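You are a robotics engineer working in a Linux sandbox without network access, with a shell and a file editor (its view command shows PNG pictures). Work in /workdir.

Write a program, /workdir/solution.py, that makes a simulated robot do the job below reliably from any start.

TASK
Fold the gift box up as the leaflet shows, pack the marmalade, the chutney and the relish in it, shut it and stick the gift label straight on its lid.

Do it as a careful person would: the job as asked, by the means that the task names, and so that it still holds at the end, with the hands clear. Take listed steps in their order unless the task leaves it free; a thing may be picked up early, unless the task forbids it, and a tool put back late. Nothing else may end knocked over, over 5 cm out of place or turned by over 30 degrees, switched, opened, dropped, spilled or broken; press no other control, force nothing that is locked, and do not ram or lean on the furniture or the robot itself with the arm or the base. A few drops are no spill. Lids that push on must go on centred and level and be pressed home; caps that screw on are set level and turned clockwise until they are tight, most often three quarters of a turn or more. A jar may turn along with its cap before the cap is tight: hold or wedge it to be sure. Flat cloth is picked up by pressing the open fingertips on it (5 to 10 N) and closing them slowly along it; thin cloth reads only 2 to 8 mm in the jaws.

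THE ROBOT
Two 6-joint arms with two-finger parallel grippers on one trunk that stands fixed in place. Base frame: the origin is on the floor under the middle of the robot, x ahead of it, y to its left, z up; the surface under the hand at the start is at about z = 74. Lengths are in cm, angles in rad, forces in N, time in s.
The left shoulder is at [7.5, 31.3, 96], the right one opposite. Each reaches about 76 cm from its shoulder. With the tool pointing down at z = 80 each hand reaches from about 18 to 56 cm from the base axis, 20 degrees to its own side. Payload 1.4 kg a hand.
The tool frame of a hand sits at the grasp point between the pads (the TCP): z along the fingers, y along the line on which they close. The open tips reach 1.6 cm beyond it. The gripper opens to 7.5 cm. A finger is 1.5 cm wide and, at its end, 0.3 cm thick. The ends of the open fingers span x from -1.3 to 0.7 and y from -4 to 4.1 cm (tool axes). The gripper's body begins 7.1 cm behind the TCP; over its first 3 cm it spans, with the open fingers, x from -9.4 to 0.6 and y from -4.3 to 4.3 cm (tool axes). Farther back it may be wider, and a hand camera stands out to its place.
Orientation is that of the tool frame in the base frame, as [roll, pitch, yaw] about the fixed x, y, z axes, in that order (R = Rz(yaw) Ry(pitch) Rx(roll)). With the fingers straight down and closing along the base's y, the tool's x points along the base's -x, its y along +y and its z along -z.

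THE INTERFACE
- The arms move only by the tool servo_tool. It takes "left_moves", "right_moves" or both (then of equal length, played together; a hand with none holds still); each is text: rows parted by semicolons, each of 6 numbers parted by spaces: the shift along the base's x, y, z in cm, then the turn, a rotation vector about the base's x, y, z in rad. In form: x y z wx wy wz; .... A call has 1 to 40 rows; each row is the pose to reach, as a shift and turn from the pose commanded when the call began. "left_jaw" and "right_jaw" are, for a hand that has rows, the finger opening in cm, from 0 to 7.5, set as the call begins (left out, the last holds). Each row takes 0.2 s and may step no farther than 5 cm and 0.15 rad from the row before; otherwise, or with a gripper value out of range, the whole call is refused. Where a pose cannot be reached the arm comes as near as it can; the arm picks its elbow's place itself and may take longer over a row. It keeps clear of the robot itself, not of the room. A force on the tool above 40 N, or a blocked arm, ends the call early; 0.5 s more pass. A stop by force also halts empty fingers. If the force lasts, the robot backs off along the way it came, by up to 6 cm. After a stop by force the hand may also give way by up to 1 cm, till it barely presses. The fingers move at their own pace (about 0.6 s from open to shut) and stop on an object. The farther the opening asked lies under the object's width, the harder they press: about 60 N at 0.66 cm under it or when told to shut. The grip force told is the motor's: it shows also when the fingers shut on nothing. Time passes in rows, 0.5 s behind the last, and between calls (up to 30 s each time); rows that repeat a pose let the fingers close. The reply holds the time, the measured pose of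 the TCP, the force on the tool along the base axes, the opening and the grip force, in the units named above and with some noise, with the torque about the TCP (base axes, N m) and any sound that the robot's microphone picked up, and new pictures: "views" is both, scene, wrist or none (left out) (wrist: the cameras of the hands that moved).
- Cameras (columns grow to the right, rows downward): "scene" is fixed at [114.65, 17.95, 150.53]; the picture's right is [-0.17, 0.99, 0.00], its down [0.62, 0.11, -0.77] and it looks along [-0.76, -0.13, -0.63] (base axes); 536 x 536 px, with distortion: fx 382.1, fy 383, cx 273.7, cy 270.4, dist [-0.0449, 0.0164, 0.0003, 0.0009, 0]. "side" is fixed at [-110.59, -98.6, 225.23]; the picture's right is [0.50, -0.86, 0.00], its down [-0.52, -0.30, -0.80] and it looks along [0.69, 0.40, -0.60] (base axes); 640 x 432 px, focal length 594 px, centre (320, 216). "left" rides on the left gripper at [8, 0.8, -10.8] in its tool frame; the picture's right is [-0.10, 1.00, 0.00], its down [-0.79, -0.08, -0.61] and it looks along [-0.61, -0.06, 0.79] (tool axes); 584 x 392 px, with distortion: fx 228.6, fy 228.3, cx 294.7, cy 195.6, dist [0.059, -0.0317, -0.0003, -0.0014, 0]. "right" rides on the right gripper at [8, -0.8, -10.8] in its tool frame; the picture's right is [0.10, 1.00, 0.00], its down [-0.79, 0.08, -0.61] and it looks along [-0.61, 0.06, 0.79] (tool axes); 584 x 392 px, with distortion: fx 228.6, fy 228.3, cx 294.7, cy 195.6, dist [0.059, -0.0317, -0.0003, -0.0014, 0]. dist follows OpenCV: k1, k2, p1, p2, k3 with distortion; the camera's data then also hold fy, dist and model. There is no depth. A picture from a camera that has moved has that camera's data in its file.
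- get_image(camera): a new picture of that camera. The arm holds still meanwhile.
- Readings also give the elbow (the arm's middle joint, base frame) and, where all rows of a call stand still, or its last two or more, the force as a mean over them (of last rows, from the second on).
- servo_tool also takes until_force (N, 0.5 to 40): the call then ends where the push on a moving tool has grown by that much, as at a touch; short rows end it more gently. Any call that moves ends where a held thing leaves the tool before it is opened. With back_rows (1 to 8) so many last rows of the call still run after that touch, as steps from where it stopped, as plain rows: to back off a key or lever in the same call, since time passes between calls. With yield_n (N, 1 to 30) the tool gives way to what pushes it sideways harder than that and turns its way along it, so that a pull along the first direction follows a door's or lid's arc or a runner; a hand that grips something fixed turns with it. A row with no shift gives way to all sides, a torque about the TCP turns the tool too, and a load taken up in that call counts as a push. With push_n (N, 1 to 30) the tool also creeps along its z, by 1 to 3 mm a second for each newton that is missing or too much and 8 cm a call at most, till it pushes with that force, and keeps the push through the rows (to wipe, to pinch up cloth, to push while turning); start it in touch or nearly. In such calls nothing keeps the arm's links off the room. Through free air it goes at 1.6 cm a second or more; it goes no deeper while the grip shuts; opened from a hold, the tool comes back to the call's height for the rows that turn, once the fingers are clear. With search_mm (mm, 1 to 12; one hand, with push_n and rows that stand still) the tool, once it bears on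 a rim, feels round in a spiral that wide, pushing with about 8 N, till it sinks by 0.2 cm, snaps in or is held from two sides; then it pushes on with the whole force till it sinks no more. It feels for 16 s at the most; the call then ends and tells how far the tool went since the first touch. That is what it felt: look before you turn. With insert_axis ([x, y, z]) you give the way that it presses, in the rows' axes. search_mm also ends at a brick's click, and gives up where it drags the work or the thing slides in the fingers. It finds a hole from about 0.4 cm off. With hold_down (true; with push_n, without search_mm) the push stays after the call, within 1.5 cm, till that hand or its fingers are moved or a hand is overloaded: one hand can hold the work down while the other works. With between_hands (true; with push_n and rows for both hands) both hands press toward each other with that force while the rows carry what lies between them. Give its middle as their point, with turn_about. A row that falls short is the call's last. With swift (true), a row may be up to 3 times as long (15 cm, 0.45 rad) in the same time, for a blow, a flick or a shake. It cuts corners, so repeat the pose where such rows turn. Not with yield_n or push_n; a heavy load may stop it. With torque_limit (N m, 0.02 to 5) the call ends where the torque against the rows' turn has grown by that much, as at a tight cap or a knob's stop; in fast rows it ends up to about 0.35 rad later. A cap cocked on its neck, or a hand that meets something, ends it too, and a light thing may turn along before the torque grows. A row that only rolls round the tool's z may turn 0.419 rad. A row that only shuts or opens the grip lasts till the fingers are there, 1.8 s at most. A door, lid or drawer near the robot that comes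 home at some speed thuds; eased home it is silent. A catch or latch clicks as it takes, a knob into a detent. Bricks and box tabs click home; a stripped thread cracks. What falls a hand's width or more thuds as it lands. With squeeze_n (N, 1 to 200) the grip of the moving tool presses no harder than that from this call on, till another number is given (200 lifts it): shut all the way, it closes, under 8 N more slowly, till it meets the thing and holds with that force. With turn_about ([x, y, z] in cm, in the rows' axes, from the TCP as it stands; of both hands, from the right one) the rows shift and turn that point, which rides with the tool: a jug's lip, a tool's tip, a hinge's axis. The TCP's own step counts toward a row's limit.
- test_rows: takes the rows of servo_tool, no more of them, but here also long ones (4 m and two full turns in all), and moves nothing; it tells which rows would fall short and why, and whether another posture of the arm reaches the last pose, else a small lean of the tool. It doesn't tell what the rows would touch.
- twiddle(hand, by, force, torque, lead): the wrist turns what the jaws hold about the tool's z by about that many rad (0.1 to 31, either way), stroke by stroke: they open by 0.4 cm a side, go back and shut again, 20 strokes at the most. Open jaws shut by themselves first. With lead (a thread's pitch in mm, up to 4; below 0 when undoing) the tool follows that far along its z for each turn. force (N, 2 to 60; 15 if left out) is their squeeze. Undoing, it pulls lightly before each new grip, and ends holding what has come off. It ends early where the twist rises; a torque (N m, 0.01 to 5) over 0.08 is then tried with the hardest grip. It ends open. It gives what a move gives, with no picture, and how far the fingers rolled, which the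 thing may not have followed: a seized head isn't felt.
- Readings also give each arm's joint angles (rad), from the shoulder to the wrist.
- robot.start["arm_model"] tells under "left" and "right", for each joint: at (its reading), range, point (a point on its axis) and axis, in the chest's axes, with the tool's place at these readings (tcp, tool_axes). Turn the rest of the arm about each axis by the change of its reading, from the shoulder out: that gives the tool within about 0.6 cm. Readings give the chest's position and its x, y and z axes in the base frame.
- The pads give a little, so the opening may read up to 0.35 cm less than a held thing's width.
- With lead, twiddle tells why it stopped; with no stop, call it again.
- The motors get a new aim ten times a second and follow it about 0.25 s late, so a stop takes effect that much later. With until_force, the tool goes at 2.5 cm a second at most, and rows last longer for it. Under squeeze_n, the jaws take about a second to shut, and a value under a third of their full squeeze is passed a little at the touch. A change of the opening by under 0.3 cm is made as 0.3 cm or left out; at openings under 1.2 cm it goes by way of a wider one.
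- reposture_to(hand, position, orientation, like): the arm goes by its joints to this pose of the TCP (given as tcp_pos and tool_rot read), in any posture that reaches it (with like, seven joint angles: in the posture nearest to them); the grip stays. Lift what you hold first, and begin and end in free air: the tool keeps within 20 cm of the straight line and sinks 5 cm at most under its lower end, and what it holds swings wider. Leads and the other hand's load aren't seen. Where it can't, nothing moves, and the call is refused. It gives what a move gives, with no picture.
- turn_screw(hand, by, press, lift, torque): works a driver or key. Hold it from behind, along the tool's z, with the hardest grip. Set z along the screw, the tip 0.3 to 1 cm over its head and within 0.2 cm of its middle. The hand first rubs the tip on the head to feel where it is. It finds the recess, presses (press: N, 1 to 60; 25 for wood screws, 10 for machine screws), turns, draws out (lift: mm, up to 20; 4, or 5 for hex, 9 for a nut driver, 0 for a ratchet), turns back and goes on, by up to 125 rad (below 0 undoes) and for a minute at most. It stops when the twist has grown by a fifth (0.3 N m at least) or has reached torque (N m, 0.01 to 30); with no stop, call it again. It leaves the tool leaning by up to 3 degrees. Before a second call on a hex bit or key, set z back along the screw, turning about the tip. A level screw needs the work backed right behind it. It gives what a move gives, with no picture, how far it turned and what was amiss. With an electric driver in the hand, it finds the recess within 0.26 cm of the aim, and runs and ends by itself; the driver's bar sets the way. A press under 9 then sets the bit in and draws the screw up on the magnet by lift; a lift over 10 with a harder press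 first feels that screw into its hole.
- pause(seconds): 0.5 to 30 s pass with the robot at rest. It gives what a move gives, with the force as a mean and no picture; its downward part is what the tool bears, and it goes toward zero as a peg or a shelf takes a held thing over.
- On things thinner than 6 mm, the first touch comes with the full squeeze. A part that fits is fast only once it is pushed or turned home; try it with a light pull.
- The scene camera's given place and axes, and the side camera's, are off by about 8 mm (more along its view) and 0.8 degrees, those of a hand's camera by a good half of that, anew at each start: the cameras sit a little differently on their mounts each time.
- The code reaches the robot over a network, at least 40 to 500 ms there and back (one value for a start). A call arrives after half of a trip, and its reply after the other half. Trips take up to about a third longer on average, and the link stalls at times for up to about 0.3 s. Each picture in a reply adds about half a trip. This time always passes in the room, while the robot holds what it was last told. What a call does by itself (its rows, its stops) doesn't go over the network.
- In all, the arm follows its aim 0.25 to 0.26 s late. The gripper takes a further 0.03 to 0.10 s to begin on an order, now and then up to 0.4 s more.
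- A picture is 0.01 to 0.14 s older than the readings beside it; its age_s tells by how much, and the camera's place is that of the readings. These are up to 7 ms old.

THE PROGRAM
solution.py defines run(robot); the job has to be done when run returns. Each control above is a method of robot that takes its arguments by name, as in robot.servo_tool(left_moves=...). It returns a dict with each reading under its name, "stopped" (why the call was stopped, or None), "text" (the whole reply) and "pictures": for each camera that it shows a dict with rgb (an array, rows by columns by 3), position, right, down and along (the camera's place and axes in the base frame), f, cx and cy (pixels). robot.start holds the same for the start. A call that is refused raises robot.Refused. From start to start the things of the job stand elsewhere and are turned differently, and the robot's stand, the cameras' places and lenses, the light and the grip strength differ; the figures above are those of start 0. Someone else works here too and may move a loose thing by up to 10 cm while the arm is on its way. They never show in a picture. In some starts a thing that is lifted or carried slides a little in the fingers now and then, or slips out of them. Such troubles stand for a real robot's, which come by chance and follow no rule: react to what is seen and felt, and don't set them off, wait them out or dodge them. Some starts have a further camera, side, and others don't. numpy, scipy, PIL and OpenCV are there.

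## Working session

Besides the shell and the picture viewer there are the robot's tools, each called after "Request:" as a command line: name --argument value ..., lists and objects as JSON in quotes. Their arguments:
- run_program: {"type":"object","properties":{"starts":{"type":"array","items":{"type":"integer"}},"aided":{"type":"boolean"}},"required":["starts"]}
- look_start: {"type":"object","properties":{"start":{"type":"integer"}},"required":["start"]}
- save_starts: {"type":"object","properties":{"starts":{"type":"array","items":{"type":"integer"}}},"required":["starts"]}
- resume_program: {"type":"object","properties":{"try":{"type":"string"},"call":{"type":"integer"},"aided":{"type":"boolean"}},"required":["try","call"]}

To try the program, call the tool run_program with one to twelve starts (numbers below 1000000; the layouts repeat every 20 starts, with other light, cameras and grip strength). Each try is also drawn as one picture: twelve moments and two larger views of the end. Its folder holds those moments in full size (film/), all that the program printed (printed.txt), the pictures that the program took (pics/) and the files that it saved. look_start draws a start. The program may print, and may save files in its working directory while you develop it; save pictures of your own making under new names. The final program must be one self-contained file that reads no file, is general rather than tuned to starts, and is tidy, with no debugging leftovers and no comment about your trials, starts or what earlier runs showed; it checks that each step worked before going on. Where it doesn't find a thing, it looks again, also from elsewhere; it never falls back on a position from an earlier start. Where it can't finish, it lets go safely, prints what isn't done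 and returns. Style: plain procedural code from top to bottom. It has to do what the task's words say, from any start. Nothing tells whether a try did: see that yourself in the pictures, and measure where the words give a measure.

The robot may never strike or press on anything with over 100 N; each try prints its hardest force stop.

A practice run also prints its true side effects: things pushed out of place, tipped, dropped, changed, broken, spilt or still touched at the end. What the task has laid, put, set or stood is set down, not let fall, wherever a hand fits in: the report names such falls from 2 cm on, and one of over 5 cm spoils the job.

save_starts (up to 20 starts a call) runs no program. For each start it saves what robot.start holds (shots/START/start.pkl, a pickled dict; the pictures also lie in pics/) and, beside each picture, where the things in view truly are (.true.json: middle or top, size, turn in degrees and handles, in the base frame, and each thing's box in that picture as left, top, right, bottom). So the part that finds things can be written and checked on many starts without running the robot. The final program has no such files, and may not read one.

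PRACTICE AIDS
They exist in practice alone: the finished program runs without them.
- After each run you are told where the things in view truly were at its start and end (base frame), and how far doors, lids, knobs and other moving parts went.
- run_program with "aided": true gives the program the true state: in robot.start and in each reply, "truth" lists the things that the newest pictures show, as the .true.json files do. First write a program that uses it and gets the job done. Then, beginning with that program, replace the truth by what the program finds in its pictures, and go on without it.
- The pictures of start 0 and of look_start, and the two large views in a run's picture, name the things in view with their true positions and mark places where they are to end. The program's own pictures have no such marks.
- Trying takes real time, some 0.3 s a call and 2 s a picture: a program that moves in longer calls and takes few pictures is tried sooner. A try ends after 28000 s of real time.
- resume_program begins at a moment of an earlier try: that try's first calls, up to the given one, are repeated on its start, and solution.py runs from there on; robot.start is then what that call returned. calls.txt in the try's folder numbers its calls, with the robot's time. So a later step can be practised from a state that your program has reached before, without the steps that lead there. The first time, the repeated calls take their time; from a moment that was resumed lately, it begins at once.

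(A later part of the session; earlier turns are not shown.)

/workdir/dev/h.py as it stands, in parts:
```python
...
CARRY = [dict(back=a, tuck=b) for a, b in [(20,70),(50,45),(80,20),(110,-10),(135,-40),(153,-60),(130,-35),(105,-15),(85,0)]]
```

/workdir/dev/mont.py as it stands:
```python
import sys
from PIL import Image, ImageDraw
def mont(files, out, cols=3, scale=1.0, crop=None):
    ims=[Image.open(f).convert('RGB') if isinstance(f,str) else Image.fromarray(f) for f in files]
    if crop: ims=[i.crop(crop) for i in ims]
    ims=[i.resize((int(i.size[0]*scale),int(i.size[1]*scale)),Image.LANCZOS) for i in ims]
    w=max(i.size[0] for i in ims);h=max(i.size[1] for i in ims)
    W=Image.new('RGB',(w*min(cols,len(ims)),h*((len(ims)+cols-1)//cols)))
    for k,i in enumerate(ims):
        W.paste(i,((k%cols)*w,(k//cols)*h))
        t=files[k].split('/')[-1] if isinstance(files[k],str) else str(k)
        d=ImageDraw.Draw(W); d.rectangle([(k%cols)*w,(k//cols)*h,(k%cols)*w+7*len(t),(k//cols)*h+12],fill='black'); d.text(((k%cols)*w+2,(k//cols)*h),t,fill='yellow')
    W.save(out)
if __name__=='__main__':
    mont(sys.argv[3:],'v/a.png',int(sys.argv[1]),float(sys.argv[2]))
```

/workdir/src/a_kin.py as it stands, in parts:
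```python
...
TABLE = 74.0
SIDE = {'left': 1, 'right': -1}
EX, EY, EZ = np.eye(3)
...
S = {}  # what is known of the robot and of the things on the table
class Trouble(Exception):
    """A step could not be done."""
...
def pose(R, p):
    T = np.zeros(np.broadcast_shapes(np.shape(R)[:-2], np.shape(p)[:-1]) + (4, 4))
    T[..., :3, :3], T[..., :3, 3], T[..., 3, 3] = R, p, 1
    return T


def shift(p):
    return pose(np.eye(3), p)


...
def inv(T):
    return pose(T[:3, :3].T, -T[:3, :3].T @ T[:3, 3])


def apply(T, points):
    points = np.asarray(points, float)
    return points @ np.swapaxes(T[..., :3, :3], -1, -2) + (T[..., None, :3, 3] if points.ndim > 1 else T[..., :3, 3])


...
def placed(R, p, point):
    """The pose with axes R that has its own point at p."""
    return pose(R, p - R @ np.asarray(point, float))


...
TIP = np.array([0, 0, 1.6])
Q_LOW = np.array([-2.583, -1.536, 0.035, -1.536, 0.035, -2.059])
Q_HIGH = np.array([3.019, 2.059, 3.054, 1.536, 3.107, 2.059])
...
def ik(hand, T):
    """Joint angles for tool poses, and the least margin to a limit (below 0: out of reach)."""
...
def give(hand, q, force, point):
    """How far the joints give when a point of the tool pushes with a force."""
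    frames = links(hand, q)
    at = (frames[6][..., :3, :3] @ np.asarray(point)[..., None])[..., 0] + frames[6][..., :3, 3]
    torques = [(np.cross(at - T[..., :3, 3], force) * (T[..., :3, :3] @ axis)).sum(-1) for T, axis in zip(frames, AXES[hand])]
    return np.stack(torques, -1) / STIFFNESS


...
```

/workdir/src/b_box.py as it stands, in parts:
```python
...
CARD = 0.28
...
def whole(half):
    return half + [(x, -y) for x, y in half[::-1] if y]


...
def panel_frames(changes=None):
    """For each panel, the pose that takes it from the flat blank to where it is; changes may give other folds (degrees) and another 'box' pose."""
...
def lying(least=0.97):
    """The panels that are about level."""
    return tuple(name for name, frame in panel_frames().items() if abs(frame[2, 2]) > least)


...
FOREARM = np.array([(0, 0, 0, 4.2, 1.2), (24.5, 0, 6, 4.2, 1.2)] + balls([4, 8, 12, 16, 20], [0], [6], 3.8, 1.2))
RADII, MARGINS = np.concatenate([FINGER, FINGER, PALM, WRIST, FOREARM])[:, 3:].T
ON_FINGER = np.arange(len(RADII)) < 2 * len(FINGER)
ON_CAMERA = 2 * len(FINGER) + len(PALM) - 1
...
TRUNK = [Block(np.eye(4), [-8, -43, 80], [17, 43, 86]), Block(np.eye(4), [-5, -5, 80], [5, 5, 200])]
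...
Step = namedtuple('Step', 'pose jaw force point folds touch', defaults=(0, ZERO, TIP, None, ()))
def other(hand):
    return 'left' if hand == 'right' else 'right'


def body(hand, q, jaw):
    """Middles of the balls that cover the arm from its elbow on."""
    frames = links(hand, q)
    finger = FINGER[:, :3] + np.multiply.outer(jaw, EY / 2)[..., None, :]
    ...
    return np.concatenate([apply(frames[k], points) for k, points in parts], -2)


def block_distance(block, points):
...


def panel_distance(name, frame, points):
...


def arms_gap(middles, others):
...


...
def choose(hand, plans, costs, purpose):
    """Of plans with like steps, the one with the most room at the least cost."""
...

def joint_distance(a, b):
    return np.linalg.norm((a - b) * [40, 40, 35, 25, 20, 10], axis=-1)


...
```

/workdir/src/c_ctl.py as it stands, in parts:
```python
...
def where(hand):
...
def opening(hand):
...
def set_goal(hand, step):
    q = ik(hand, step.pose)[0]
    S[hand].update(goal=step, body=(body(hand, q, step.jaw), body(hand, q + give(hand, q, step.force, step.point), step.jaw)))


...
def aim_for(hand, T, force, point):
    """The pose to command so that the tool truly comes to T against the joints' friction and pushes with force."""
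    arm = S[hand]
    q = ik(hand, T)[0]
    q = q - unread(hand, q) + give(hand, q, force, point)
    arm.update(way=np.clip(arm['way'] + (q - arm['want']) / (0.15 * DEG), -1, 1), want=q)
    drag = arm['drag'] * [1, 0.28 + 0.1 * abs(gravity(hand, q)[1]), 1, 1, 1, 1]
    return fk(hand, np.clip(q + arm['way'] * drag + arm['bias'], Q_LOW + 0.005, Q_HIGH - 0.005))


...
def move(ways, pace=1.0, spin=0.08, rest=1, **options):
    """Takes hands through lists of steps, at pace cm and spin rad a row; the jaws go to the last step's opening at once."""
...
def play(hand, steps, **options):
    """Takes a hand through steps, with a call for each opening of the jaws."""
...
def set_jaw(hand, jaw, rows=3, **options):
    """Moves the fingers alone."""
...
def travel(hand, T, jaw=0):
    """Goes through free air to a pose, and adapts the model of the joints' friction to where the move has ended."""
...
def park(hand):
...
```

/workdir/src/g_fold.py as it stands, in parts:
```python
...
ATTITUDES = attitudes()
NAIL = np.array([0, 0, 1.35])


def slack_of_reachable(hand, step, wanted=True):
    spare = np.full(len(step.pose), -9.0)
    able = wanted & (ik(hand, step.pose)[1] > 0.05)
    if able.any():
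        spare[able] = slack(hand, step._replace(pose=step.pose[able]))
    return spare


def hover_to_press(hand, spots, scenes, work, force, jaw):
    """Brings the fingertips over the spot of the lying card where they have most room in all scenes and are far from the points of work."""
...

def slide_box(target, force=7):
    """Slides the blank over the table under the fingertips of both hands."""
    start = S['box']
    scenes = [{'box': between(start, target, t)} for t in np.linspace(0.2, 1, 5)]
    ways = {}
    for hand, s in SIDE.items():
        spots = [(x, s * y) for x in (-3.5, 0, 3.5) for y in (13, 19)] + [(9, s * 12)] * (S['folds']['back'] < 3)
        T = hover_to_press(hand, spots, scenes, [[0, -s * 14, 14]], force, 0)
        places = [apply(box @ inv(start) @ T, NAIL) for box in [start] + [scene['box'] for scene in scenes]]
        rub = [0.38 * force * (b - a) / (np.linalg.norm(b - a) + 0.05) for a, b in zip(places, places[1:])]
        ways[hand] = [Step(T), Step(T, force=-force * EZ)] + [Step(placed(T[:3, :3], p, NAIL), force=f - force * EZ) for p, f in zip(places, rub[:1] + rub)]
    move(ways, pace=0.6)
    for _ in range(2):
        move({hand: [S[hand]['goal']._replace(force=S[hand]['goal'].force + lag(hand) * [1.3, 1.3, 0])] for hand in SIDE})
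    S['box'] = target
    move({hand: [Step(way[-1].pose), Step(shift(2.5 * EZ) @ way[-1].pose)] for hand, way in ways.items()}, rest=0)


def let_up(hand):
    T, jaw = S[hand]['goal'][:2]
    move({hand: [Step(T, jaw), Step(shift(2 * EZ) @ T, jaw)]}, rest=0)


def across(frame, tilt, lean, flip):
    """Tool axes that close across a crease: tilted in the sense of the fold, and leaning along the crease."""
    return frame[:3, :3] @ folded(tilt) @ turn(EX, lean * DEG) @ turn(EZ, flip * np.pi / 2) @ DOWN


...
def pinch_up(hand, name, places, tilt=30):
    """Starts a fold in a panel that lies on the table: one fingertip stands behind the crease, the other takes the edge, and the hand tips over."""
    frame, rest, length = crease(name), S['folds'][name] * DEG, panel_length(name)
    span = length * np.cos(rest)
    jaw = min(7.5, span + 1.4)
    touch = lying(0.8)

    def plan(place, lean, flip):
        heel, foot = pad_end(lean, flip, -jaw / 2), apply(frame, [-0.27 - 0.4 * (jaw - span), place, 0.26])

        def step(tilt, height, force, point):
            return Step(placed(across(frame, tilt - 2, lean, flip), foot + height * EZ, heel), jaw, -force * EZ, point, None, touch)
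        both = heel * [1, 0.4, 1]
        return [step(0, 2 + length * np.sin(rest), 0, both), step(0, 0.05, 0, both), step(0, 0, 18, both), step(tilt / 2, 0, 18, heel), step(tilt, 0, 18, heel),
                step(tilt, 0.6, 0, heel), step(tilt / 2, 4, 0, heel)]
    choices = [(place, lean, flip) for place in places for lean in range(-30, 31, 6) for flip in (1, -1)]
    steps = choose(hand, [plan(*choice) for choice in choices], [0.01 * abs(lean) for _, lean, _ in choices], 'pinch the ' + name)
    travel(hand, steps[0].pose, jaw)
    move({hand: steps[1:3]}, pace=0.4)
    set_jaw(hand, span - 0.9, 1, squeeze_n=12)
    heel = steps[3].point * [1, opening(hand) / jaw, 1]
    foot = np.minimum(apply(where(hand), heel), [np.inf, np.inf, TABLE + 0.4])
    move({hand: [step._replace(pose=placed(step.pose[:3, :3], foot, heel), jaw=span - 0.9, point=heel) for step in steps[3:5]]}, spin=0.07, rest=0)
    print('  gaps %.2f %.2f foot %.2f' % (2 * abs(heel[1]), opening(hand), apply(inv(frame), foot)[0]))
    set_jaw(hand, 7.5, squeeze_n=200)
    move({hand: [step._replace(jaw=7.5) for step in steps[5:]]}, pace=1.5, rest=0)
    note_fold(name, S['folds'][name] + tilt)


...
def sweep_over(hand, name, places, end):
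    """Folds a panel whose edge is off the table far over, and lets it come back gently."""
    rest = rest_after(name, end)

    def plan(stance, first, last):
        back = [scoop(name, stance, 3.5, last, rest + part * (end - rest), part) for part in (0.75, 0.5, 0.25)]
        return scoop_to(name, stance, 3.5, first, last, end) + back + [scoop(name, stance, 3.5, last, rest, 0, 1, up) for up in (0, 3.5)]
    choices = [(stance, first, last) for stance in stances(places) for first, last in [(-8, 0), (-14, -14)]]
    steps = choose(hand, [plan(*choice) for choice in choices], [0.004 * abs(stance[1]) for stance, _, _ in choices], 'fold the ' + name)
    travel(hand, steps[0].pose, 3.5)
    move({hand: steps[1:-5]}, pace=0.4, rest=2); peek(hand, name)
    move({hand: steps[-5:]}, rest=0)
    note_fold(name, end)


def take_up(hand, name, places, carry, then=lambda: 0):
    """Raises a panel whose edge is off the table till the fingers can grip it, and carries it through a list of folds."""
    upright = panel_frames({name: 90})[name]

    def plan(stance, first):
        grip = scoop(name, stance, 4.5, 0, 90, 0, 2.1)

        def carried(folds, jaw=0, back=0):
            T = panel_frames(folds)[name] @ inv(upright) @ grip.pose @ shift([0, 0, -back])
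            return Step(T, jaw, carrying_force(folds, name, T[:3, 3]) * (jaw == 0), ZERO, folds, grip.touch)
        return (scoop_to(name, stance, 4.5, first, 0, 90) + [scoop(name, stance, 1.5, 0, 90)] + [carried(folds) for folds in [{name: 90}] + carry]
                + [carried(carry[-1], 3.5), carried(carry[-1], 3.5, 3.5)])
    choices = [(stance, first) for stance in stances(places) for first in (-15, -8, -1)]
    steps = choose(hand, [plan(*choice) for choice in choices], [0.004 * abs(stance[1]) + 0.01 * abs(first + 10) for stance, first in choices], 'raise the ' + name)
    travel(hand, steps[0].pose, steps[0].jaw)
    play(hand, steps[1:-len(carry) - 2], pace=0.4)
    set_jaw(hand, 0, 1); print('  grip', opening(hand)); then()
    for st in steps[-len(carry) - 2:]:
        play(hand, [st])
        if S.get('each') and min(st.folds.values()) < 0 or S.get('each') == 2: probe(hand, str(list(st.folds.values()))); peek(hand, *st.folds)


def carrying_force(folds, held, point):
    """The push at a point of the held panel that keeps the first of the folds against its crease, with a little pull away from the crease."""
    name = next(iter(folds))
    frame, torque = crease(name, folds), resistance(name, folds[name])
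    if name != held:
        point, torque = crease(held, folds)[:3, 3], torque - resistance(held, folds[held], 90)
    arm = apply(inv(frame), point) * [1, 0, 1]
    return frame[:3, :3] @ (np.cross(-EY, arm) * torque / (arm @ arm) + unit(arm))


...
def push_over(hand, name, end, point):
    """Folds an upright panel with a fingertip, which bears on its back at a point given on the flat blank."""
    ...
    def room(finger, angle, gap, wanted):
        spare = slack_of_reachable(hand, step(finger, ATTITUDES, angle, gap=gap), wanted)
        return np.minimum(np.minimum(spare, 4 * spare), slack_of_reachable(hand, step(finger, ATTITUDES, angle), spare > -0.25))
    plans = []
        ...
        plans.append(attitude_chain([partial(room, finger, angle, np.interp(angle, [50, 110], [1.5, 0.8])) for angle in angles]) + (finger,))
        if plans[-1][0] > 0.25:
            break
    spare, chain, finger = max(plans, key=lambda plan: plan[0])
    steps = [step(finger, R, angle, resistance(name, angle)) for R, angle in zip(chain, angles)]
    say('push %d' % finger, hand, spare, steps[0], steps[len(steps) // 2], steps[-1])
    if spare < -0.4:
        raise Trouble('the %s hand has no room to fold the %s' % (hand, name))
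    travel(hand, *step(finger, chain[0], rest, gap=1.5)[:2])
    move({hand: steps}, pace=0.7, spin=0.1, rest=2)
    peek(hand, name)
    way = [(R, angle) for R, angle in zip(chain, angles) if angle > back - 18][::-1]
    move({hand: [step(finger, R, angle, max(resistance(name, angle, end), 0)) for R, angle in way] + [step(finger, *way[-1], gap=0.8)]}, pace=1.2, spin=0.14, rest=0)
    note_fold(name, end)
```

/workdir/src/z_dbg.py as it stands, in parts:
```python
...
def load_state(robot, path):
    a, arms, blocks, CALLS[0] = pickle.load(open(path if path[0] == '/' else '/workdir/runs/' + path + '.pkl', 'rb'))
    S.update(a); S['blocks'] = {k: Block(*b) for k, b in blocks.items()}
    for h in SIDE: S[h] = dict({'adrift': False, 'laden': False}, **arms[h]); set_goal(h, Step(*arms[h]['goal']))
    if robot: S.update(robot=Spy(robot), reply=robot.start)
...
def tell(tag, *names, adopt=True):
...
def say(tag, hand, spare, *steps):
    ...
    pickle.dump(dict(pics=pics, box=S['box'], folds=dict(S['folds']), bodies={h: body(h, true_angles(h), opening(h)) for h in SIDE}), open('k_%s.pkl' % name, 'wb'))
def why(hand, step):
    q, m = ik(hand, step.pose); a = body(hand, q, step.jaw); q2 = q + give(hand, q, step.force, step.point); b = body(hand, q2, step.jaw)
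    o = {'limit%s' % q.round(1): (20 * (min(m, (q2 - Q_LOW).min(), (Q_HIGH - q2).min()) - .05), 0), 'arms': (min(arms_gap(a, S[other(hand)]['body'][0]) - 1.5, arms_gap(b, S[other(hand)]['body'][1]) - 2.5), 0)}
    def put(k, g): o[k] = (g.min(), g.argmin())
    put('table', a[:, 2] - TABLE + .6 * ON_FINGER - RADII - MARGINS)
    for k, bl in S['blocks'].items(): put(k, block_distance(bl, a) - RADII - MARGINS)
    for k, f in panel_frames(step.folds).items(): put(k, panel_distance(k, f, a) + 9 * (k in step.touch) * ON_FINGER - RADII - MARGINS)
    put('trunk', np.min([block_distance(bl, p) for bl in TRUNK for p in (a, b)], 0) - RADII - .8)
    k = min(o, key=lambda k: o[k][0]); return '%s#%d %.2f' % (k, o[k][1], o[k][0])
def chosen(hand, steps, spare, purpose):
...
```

```bash
cd /workdir && python3 - <<'E'
p='/workdir/src/b_box.py'; s=open(p).read()
a=s.index("def slack"); b=s.index("def joint_distance")
s=s[:a]+'''def bodies(hand, step):
    """The arm's balls as they truly are and as they are commanded, and the least margin to a joint's limit."""
    q, margin = ik(hand, step.pose)
    middles = aimed = body(hand, q, step.jaw)
    if np.any(step.force):
        q = q + give(hand, q, step.force, step.point)
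        aimed = body(hand, q, step.jaw)
    q = q - S[hand]['offset']
    return middles, aimed, np.minimum(margin, np.minimum(q - Q_LOW, Q_HIGH - q).min(-1))


def arms_slack(these, those):
    return np.minimum(arms_gap(these[0], those[0]) - 1.5, arms_gap(these[1], those[1]) - 2.5)


def slack(hand, step, alone=False):
    """Room to spare, in cm, for a step or a stack of like steps; below 0 the arm is too near to something or to a limit."""
    middles, aimed, margin = bodies(hand, step)
    gaps = middles[..., 2] - TABLE + np.where(ON_FINGER, 0.6, 0)
    for block in S['blocks'].values():
        gaps = np.minimum(gaps, block_distance(block, middles))
    for name, frame in panel_frames(step.folds).items():
        gaps = np.minimum(gaps, panel_distance(name, frame, middles) + (name in step.touch) * ON_FINGER * 9)
    own = np.linalg.norm(aimed[..., ON_CAMERA, None, :] - aimed[..., -len(FOREARM):, :], axis=-1) - RADII[ON_CAMERA] - FOREARM[:, 3]
    return np.min([(gaps - RADII - MARGINS).min(-1), 20 * (margin - 0.05), own.min(-1) - 0.5]
                  + [(block_distance(block, points) - RADII).min(-1) - 0.8 for block in TRUNK for points in (middles, aimed)]
                  + ([] if alone else [arms_slack((middles, aimed), S[other(hand)]['body'])]), 0)


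def slack_of_reachable(hand, step, wanted=True, alone=False):
    spare = np.full(len(step.pose), -9.0)
    able = wanted & (ik(hand, step.pose)[1] > 0.04)
    if able.any():
        parts = [np.asarray(part)[able] if np.ndim(part) > plain else part for part, plain in zip(step, (2, 0, 1, 1))]
        spare[able] = slack(hand, Step(*parts, *step[4:]), alone)
    return spare


def tightness(spare):
    return np.exp(-2 * np.maximum(spare, -8))


def rate(hand, plans):
    """The room that each of several plans with like steps has at each step, the other arm left aside."""
    spare = [np.zeros(len(plans))]
    for steps in zip(*plans):
        stack = Step(*(np.array(part) for part in list(zip(*steps))[:4]), *steps[0][4:])
        spare.append(slack_of_reachable(hand, stack, spare[-1] > -2, True))
    return np.array(spare[1:])


'''+s[b:]
open(p,'w').write(s)
p='/workdir/src/c_ctl.py'; s=open(p).read()
s=s.replace("""    q = ik(hand, step.pose)[0]
    S[hand].update(goal=step, body=(body(hand, q, step.jaw), body(hand, q + give(hand, q, step.force, step.point), step.jaw)))""","""    S[hand].update(goal=step, body=bodies(hand, step))""")
s=s.replace("""    arm = S[hand]
    if arm['adrift']:""","""    arm = S[hand]
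    if arm['holding']:
        arm['holding'] = False
        move({hand: [Step(shift(height * EZ) @ arm['goal'].pose) for height in (0, 2)]}, rest=0)
    if arm['adrift']:""")
open(p,'w').write(s)
p='/workdir/src/g_fold.py'; s=open(p).read()
a=s.index("def slack_of_reachable"); b=s.index("def slide_box")
s=s[:a]+'''def presses(hand, spots, scenes, force):
    """Poses in which the shut fingers press on spots of the lying card and are clear of everything in all scenes, and their room."""
    axes = ATTITUDES[ATTITUDES[:, 2, 2] < -0.72][::2]
    spots, axes = np.repeat([[x, y, CARD + 0.3] for x, y in spots], len(axes), 0), np.tile(axes, (len(spots), 1, 1))
    spare = np.full(len(axes), 9.0)
    for changes in [{}] + scenes:
        step = Step(placed(axes, apply(changes.get('box', S['box']), spots), NAIL), 0, -force * EZ, TIP, changes, tuple(set(lying()) - set(changes)))
        spare = np.minimum(spare, slack_of_reachable(hand, step, spare > -0.3, True))
    if spare.max() < -0.3:
        raise Trouble('the %s hand has no room to hold the box' % hand)
    return Step(placed(axes, apply(S['box'], spots), NAIL)[spare > -0.3], 0, -force * EZ), spare[spare > -0.3]


def make_way(hand, steps):
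    """Parks a hand if it stands in the way of the other hand's steps."""
    if min(arms_slack(bodies(other(hand), step), S[hand]['body']) for step in steps) < 1.5:
        park(hand)


def best_plans(hand, plans, costs, purpose):
    spare = rate(hand, plans)
    costs = tightness(spare).max(0) + tightness(spare).mean(0) + costs
    chosen(hand, plans[costs.argmin()], spare[:, costs.argmin()], purpose)
    if spare.min(0).max() < -0.4:
        raise Trouble('the %s hand has no room to %s' % (hand, purpose))
    return [(plans[k], costs[k]) for k in np.argsort(costs)[:12] if spare[:, k].min() >= -0.4]


def hold_for(hand, rated, spots):
    """Picks the plan for a hand and the place of the other hand that go together best, and holds the box down there."""
    holder, scenes = other(hand), [step.folds for step in rated[0][0] if step.folds]
    holds, spare = presses(holder, [(x, y * SIDE[holder]) for x, y in spots], scenes[::-2], 18)
    balls = bodies(holder, holds)
    stays = (np.abs(holds.pose - S[holder]['goal'].pose) < [0.05, 0.05, 0.05, 0.5]).all((1, 2)) & S[holder]['holding']
    room = np.array([np.min([arms_slack(balls, bodies(hand, step)) for step in steps[::2] + steps[-1:]], 0) for steps, _ in rated])
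    costs = tightness(spare) + tightness(room / 2) + 0.7 * holds.pose[:, 2, 2] - stays + 99 * (room < 0) + [[cost] for _, cost in rated]
    plan, hold = np.unravel_index(costs.argmin(), costs.shape)
    say('hold', holder, min(spare[hold], room[plan, hold]), Step(holds.pose[hold]), rated[plan][0][1])
    if room[plan, hold] < 0:
        raise Trouble('the hands have no room side by side')
    if not stays[hold]:
        T = holds.pose[hold]
        make_way(hand, [Step(shift(height * EZ) @ T) for height in (0, 3)] * (not S[hand]['laden']) or [S[hand]['goal']._replace(pose=shift(99 * EZ))])
        travel(holder, shift(2 * EZ) @ T)
        move({holder: [Step(T), Step(T, force=holds.force)]}, pace=0.5)
        S[holder]['holding'] = True
    return rated[plan][0]


'''+s[b:]
s=s.replace("""        make_way(hand, [Step(shift(height * EZ) @ T) for height in (0, 3)] * (not S[hand]['laden']) or [S[hand]['goal']._replace(pose=shift(99 * EZ))])
""","""        if not S[hand]['laden']:
            make_way(hand, [Step(shift(height * EZ) @ T) for height in (0, 3)])
""")
s=s.replace("NAIL = np.array([0, 0, 1.35])\n","""NAIL = np.array([0, 0, 1.35])
ON_BASE = [(x, y) for x in (-3, 0, 3) for y in (5, 8.3)]
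ON_FLAP = [(x, y) for x in (-3, 0, 3) for y in (18.5, 21.5)]
""")
s=s.replace("""        T = hover_to_press(hand, spots, scenes, [[0, -s * 14, 14]], force, 0)
""","""        holds, spare = presses(hand, spots, scenes, force)
        inmost = (s * apply(inv(start), bodies(hand, holds)[1])[..., 1] - RADII)[:, :-len(FOREARM)].min(1)
        T = holds.pose[np.argmin(tightness(spare) + tightness(inmost / 4) + 0.7 * holds.pose[:, 2, 2])]
        make_way(other(hand), [Step(T)])
        travel(hand, shift(2 * EZ) @ T)
""")
a=s.index("def let_up"); b=s.index("def across")
s=s[:a]+s[b:]
s=s.replace("""    steps = choose(hand, [plan(*choice) for choice in choices], [0.01 * abs(lean) for _, lean, _ in choices], 'pinch the ' + name)
""","""    steps = best_plans(hand, [plan(*choice) for choice in choices], [0.01 * abs(lean) for _, lean, _ in choices], 'pinch the ' + name)[0][0]
    make_way(other(hand), steps)
""")
s=s.replace("""    steps = choose(hand, [plan(*choice) for choice in choices], [0.004 * abs(stance[1]) for stance, _, _ in choices], 'fold the ' + name)
""","""    steps = hold_for(hand, best_plans(hand, [plan(*choice) for choice in choices], [0.004 * abs(stance[1]) for stance, _, _ in choices], 'fold the ' + name), ON_BASE)
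""")
a=s.index("    steps = choose(hand, [plan(*choice) for choice in choices], [0.004"); b=s.index("def carrying_force")
s=s[:a]+'''    rated = best_plans(hand, [plan(*choice) for choice in choices], [0.004 * abs(stance[1]) + 0.01 * abs(first + 10) for stance, first in choices], 'raise the ' + name)
    split = -len(carry) - 2
    steps = hold_for(hand, [(steps[:split] if spots else steps, cost) for steps, cost in rated], ON_BASE)
    steps = next(whole for whole, _ in rated if whole[0] is steps[0])
    travel(hand, steps[0].pose, steps[0].jaw)
    play(hand, steps[1:split], pace=0.4)
    set_jaw(hand, 0, 1); print('  grip', opening(hand))
    S[hand]['laden'] = True
    if spots:
        hold_for(hand, [(steps[split - 1:], 0)], spots)
    move({hand: steps[split:-2]})
    S[hand]['laden'] = False
    set_jaw(hand, 3.5, 1)
    move({hand: steps[-2:]}, rest=0)


'''+s[b:]
s=s.replace("carry, then=lambda: 0):","carry, spots=None):")
s=s.replace("slack_of_reachable(hand, step(finger, ATTITUDES, angle, gap=gap), wanted)","slack_of_reachable(hand, step(finger, ATTITUDES, angle, gap=gap), wanted, True)").replace("angle), spare > -0.25))","angle), spare > -0.25, True))")
s=s.replace("""    travel(hand, *step(finger, chain[0], rest, gap=1.5)[:2])""","""    hold_for(hand, [(steps, 0)], ON_BASE + [(0, 13)])
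    travel(hand, *step(finger, chain[0], rest, gap=1.5)[:2])""")
open(p,'w').write(s)
p='/workdir/src/z_dbg.py'; s=open(p).read()
s=s.replace("'laden': False}","'laden': False, 'holding': False}").replace("def why(hand, step):\n","def why(hand, step, alone=True):\n").replace("    k = min(o, key","    if alone: del o['arms']\n    k = min(o, key")
open(p,'w').write(s)
E
cat > dev/f1.py <<'E'
def job():
    sweep_over('left', 'front', [-7, -4, 4, 7], 152); tell('swept', 'front')
    take_up('left', 'tuck', [0, 3, 5.5], CARRY, ON_FLAP); S['folds'].update(back=78, tuck=-10); tell('scooped', 'back', 'lid', 'tuck', 'front')
    push_over('left', 'left front ear', 150, (-8.3, 13.7)); tell('pushed', 'left front ear', 'front')
    push_over('left', 'left back ear', 150, (8.3, 13.7)); tell('pushed', 'left back ear', 'back')
E
time ./go dev/f1.py 048_start9/c66 off
```

```text
  fold the front l 0.67 (-10.9 -4.0 0.6 z+1-0-9 x+0+9+0) (-3.5 -4.0 4.4 z+0+0-9 x+0+9+0) (-3.3 -4.0 4.4 z+0+0-9 x+0+9+0)
  hold r 0.56 (3.0 -8.1 0.4 z-2+6-7 x-9-2+1) (-10.9 -7.5 1.0 z+2-5-7 x+1+8-5)
  raise the tuck l 0.91 (27.4 5.0 0.8 z-0-5-8 x-0+8-5) (23.1 5.0 3.9 z-0-5-8 x-0+8-5) (7.5 5.0 21.3 z-1-5-8 x-0+8-5)
  hold r 0.56 (3.0 -8.1 0.4 z-2+6-7 x-9-2+1) (27.4 5.0 0.8 z-0-5-8 x-0+8-5)
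  grip 0
  hold r 0.66 (-0.0 -21.5 0.3 z-0-1-9 x-8+3+0) (22.1 5.0 9.9 z-0-5-8 x-0+8-5)Traceback (most recent call last):
  File "<string>", line 4, in <module>
    try: s.job()
         ~~~~~^^
  File "/workdir/solution.py", line 883, in job
    push_over('left', 'left front ear', 150, (-8.3, 13.7)); tell('pushed', 'left front ear', 'front')
    ~~~~~~~~~^^^^^^^^^^^^^^^^^^^^^^^^^^^^^^^^^^^^^^^^^^^^^
  File "/workdir/solution.py", line 768, in push_over
    plans.append(attitude_chain([partial(room, finger, angle, np.interp(angle, [50, 110], [1.5, 0.8])) for angle in angles]) + (finger,))
                 ~~~~~~~~~~~~~~^^^^^^^^^^^^^^^^^^^^^^^^^^^^^^^^^^^^^^^^^^^^^^^^^^^^^^^^^^^^^^^^^^^^^^^^^^^^^^^^^^^^^^^^^^^^^
  File "/workdir/solution.py", line 740, in attitude_chain
    spare = spare_at(turns.min(1) < 0.5)
  File "/workdir/solution.py", line 764, in room
    spare = slack_of_reachable(hand, step(finger, ATTITUDES, angle, gap=gap), wanted, True)
                                     ~~~~^^^^^^^^^^^^^^^^^^^^^^^^^^^^^^^^^^^
  File "/workdir/solution.py", line 761, in step
    return Step(placed(R, at, nail), 5 * abs(finger), torque / radius * T[:3, 2], nail, {name: angle}, (name,) * (gap == 0))
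                                                                                                       ~~~~~~~~^~~~~~~~~~~~
TypeError: can't multiply sequence by non-int of type 'numpy.bool'

real	0m14.478s
user	0m13.918s
sys	0m0.857s
```

```bash
cd /workdir && sed -i 's/(name,) \* (gap == 0))/() if gap else (name,))/' src/g_fold.py; ./go dev/f1.py 048_start9/c66
```

```text
(no output)
```

Request:
resume_program --try "048_start9" --call 66 --aided true

```text
start 9: the program ran to its end; ended at 235 s after 12 calls; force stops 0; side effects: jam box is still touched; picture: runs/049_start9/film.png
truly, at the start (base frame, cm): gift box middle [35.3, 2.1, 74.1], turned -79.0 degrees; marmalade middle [43.5, 27.5, 76.7], turned 24.0 degrees; gift box inside top [35.7, 2.2, 74.3], turned -79.0 degrees; chutney middle [39.0, 34.4, 76.7], turned 33.0 degrees; relish middle [34.5, 41.2, 76.7], turned 42.0 degrees; gift label middle [41.8, -32.0, 81.5], turned -110.0 degrees; gift box front wall middle [26.6, 0.3, 74.1], turned to 0.0 degrees (shut 90.0, open 0.0); gift box right front ear middle [29.1, -11.4, 74.1], turned to -0.0 degrees (shut 90.0, open 0.0); gift box right outer wall middle [37.9, -10.8, 74.1], turned to -0.0 degrees (shut 90.0, open 0.0); gift box left front ear middle [24.3, 12.1, 74.1], turned to -0.0 degrees (shut 90.0, open 0.0); gift box right wall top middle [38.6, -14.3, 74.1], turned to 0.0 degrees (shut 90.0, open 0.0); gift box left inner wall middle [31.3, 21.9, 74.1], turned to 0.0 degrees (shut 90.0, open 0.0); gift box left outer wall middle [32.7, 14.9, 74.1], turned to -0.0 degrees (shut 90.0, open 0.0); gift box back wall middle [44.0, 3.8, 74.1], turned to -0.0 degrees (shut 90.0, open 0.0); gift box left wall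 top middle [32.0, 18.4, 74.1], turned to 0.0 degrees (shut 90.0, open 0.0); gift box right inner wall middle [39.3, -17.7, 74.1], turned to 0.0 degrees (shut 90.0, open 0.0)
truly, at the end (base frame, cm): gift box middle [35.1, 1.4, 74.1], turned -72.0 degrees; marmalade middle [43.5, 27.5, 76.7], turned 24.0 degrees; gift box inside top [35.5, 1.5, 74.3], turned -72.0 degrees; chutney middle [39.0, 34.4, 76.7], turned 33.0 degrees; relish middle [34.5, 41.2, 76.7], turned 42.0 degrees; gift label middle [41.8, -32.0, 81.5], turned -110.0 degrees; gift box right outer wall middle [39.3, -11.1, 74.2], turned to 0.0 degrees (shut 90.0, open 0.0); gift box right back ear middle [47.2, -7.3, 74.2], turned to 0.1 degrees (shut 90.0, open 0.0); gift box right wall top middle [40.4, -14.5, 74.2], turned to -0.1 degrees (shut 90.0, open 0.0); gift box back wall middle [43.6, 4.2, 74.2], turned to 0.0 degrees (shut 90.0, open 0.0); gift box right front ear middle [31.5, -12.5, 76.4], turned to 0.0 degrees (shut 90.0, open 0.0); gift box right inner wall middle [41.5, -17.8, 74.2], turned to 0.1 degrees (shut 90.0, open 0.0); gift box front wall middle [27.7, -1.1, 76.5], turned to 45.9 degrees (shut 90.0, open 0.0); gift box right lid wing middle [55.4, -3.6, 74.2], turned to 0.0 degrees (shut 90.0, open 0.0); gift box lid middle [51.9, 6.9, 74.2], turned to -0.0 degrees (shut 90.0, open 0.0); gift box left back ear middle [39.7, 15.5, 74.2], turned to 0.0 degrees (shut 90.0, open 0.0)
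truly, parts that move: gift box front wall turns from 90 (shut) to 0 (open) degrees: 0 at the start, 0 to 86.4 on the way, 45.9 at the end; gift box right front ear turns from 90 (shut) to 0 (open) degrees: -0 at the start, -0 to -0 on the way, 0 at the end; gift box right outer wall turns from 90 (shut) to 0 (open) degrees: -0 at the start, -0 to 0.2 on the way, 0 at the end; gift box left front ear turns from 90 (shut) to 0 (open) degrees: -0 at the start, -0 to -0 on the way, 0 at the end; gift box right wall top turns from 90 (shut) to 0 (open) degrees: 0 at the start, -0.1 to 0 on the way, -0.1 at the end; gift box left inner wall turns from 90 (shut) to 0 (open) degrees: 0 at the start, 0 to 0.1 on the way, 0.1 at the end; gift box left outer wall turns from 90 (shut) to 0 (open) degrees: -0 at the start, -0 to 0.2 on the way, 0 at the end; gift box back wall turns from 90 (shut) to 0 (open) degrees: -0 at the start, -0 to -0 on the way, 0 at the end
73 top lag 3.9 front=86(15) box 0.0 0.0 0
75 swept front=46(82) box 0.4 0.3 -3
!! 76 left hand out of reach, approached as far as the arm can: row 4 (row 4: the arm would meet the other arm; short by 2.3 cm and 0.035 rad)
TROUBLE a move ended early: out of reach
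```

```bash
cd /workdir && ls runs/049_start9/pics runs/049_start9/film | head -40; python3 -c "
import sys; sys.path.insert(0,'dev')
from mont import mont
import glob
f=sorted(glob.glob('runs/049_start9/pics/*.png'))[-2:]
mont(f,'v/a.png',2,2.4,(130,120,420,380))"
```

```text
runs/049_start9/film:
00_64s.png
01_84s.png
02_96s.png
03_110s.png
04_128s.png
05_146s.png
06_154s.png
07_172s.png
08_193s.png
09_203s.png
10_224s.png
11_235s.png

runs/049_start9/pics:
093_scene.json
093_scene.png
102_scene.json
102_scene.png
104_scene.json
104_scene.png
```

View /workdir/v/a.png

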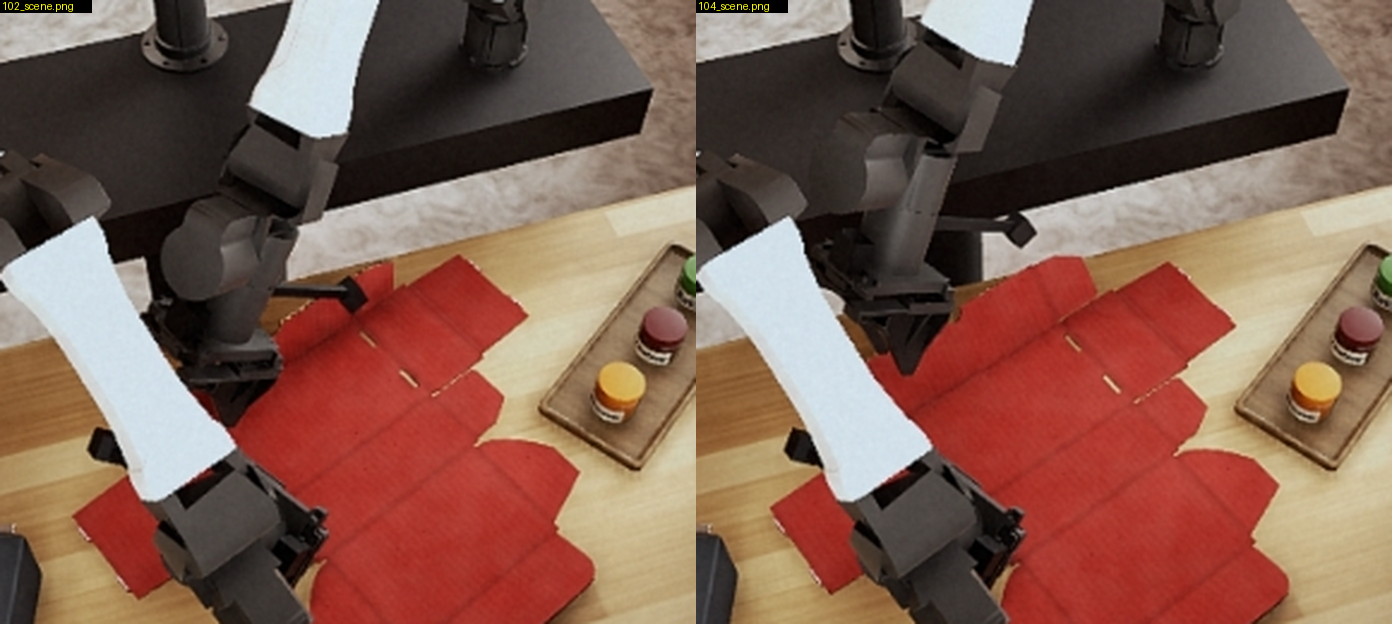

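```bash
cd /workdir; ls; ls src dev; wc -l src/*.py dev/*.py; cat go
```

```text
dev
geom_dump.py
go
mk
mk2
off
pics
runs
shots
solution.py
src
start0
v
dev:
base.py
cal.py
col.py
ctl.py
dbg.py
e1.py
e2.py
e3.py
e4.py
e5.py
e6.py
e7.py
e8.py
e9.py
f1.py
f2.py
f3.py
h.py
kin.py
m1.py
mont.py
old2new.py
pin.py
t1.py
t2.py
t3.py
t4.py
t5.py
t6.py
t7.py
t8.py
tools.py
vis.py

src:
a_kin.py
b_box.py
c_ctl.py
g_fold.py
z_dbg.py
   145 src/a_kin.py
   232 src/b_box.py
   155 src/c_ctl.py
   252 src/g_fold.py
    88 src/z_dbg.py
    56 dev/base.py
    80 dev/cal.py
    23 dev/col.py
   141 dev/ctl.py
    69 dev/dbg.py
    17 dev/e1.py
    36 dev/e2.py
     7 dev/e3.py
    20 dev/e4.py
    20 dev/e5.py
    21 dev/e6.py
    27 dev/e7.py
    25 dev/e8.py
    14 dev/e9.py
     5 dev/f1.py
     3 dev/f2.py
     6 dev/f3.py
     7 dev/h.py
    87 dev/kin.py
    23 dev/m1.py
    15 dev/mont.py
     8 dev/old2new.py
    24 dev/pin.py
    10 dev/t1.py
    19 dev/t2.py
    28 dev/t3.py
    45 dev/t4.py
    22 dev/t5.py
    16 dev/t6.py
    18 dev/t7.py
    21 dev/t8.py
    49 dev/tools.py
    96 dev/vis.py
  1930 total
#!/bin/bash
# ./go dev/fX.py 040_start9/c68 [off]
cd /workdir; (cat src/[a-y]_*.py src/z_dbg.py dev/h.py $1; echo "FROM = '$2'"; echo "def run(robot): resume(robot, job)") > solution.py; python3 -c "import solution"
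if [ -n "$3" ]; then python3 -c "
import solution as s
s.offline('$2'); s.save_state=lambda n:0
try: s.job()
except s.Trouble as e: print('TROUBLE',e)"; fi
```

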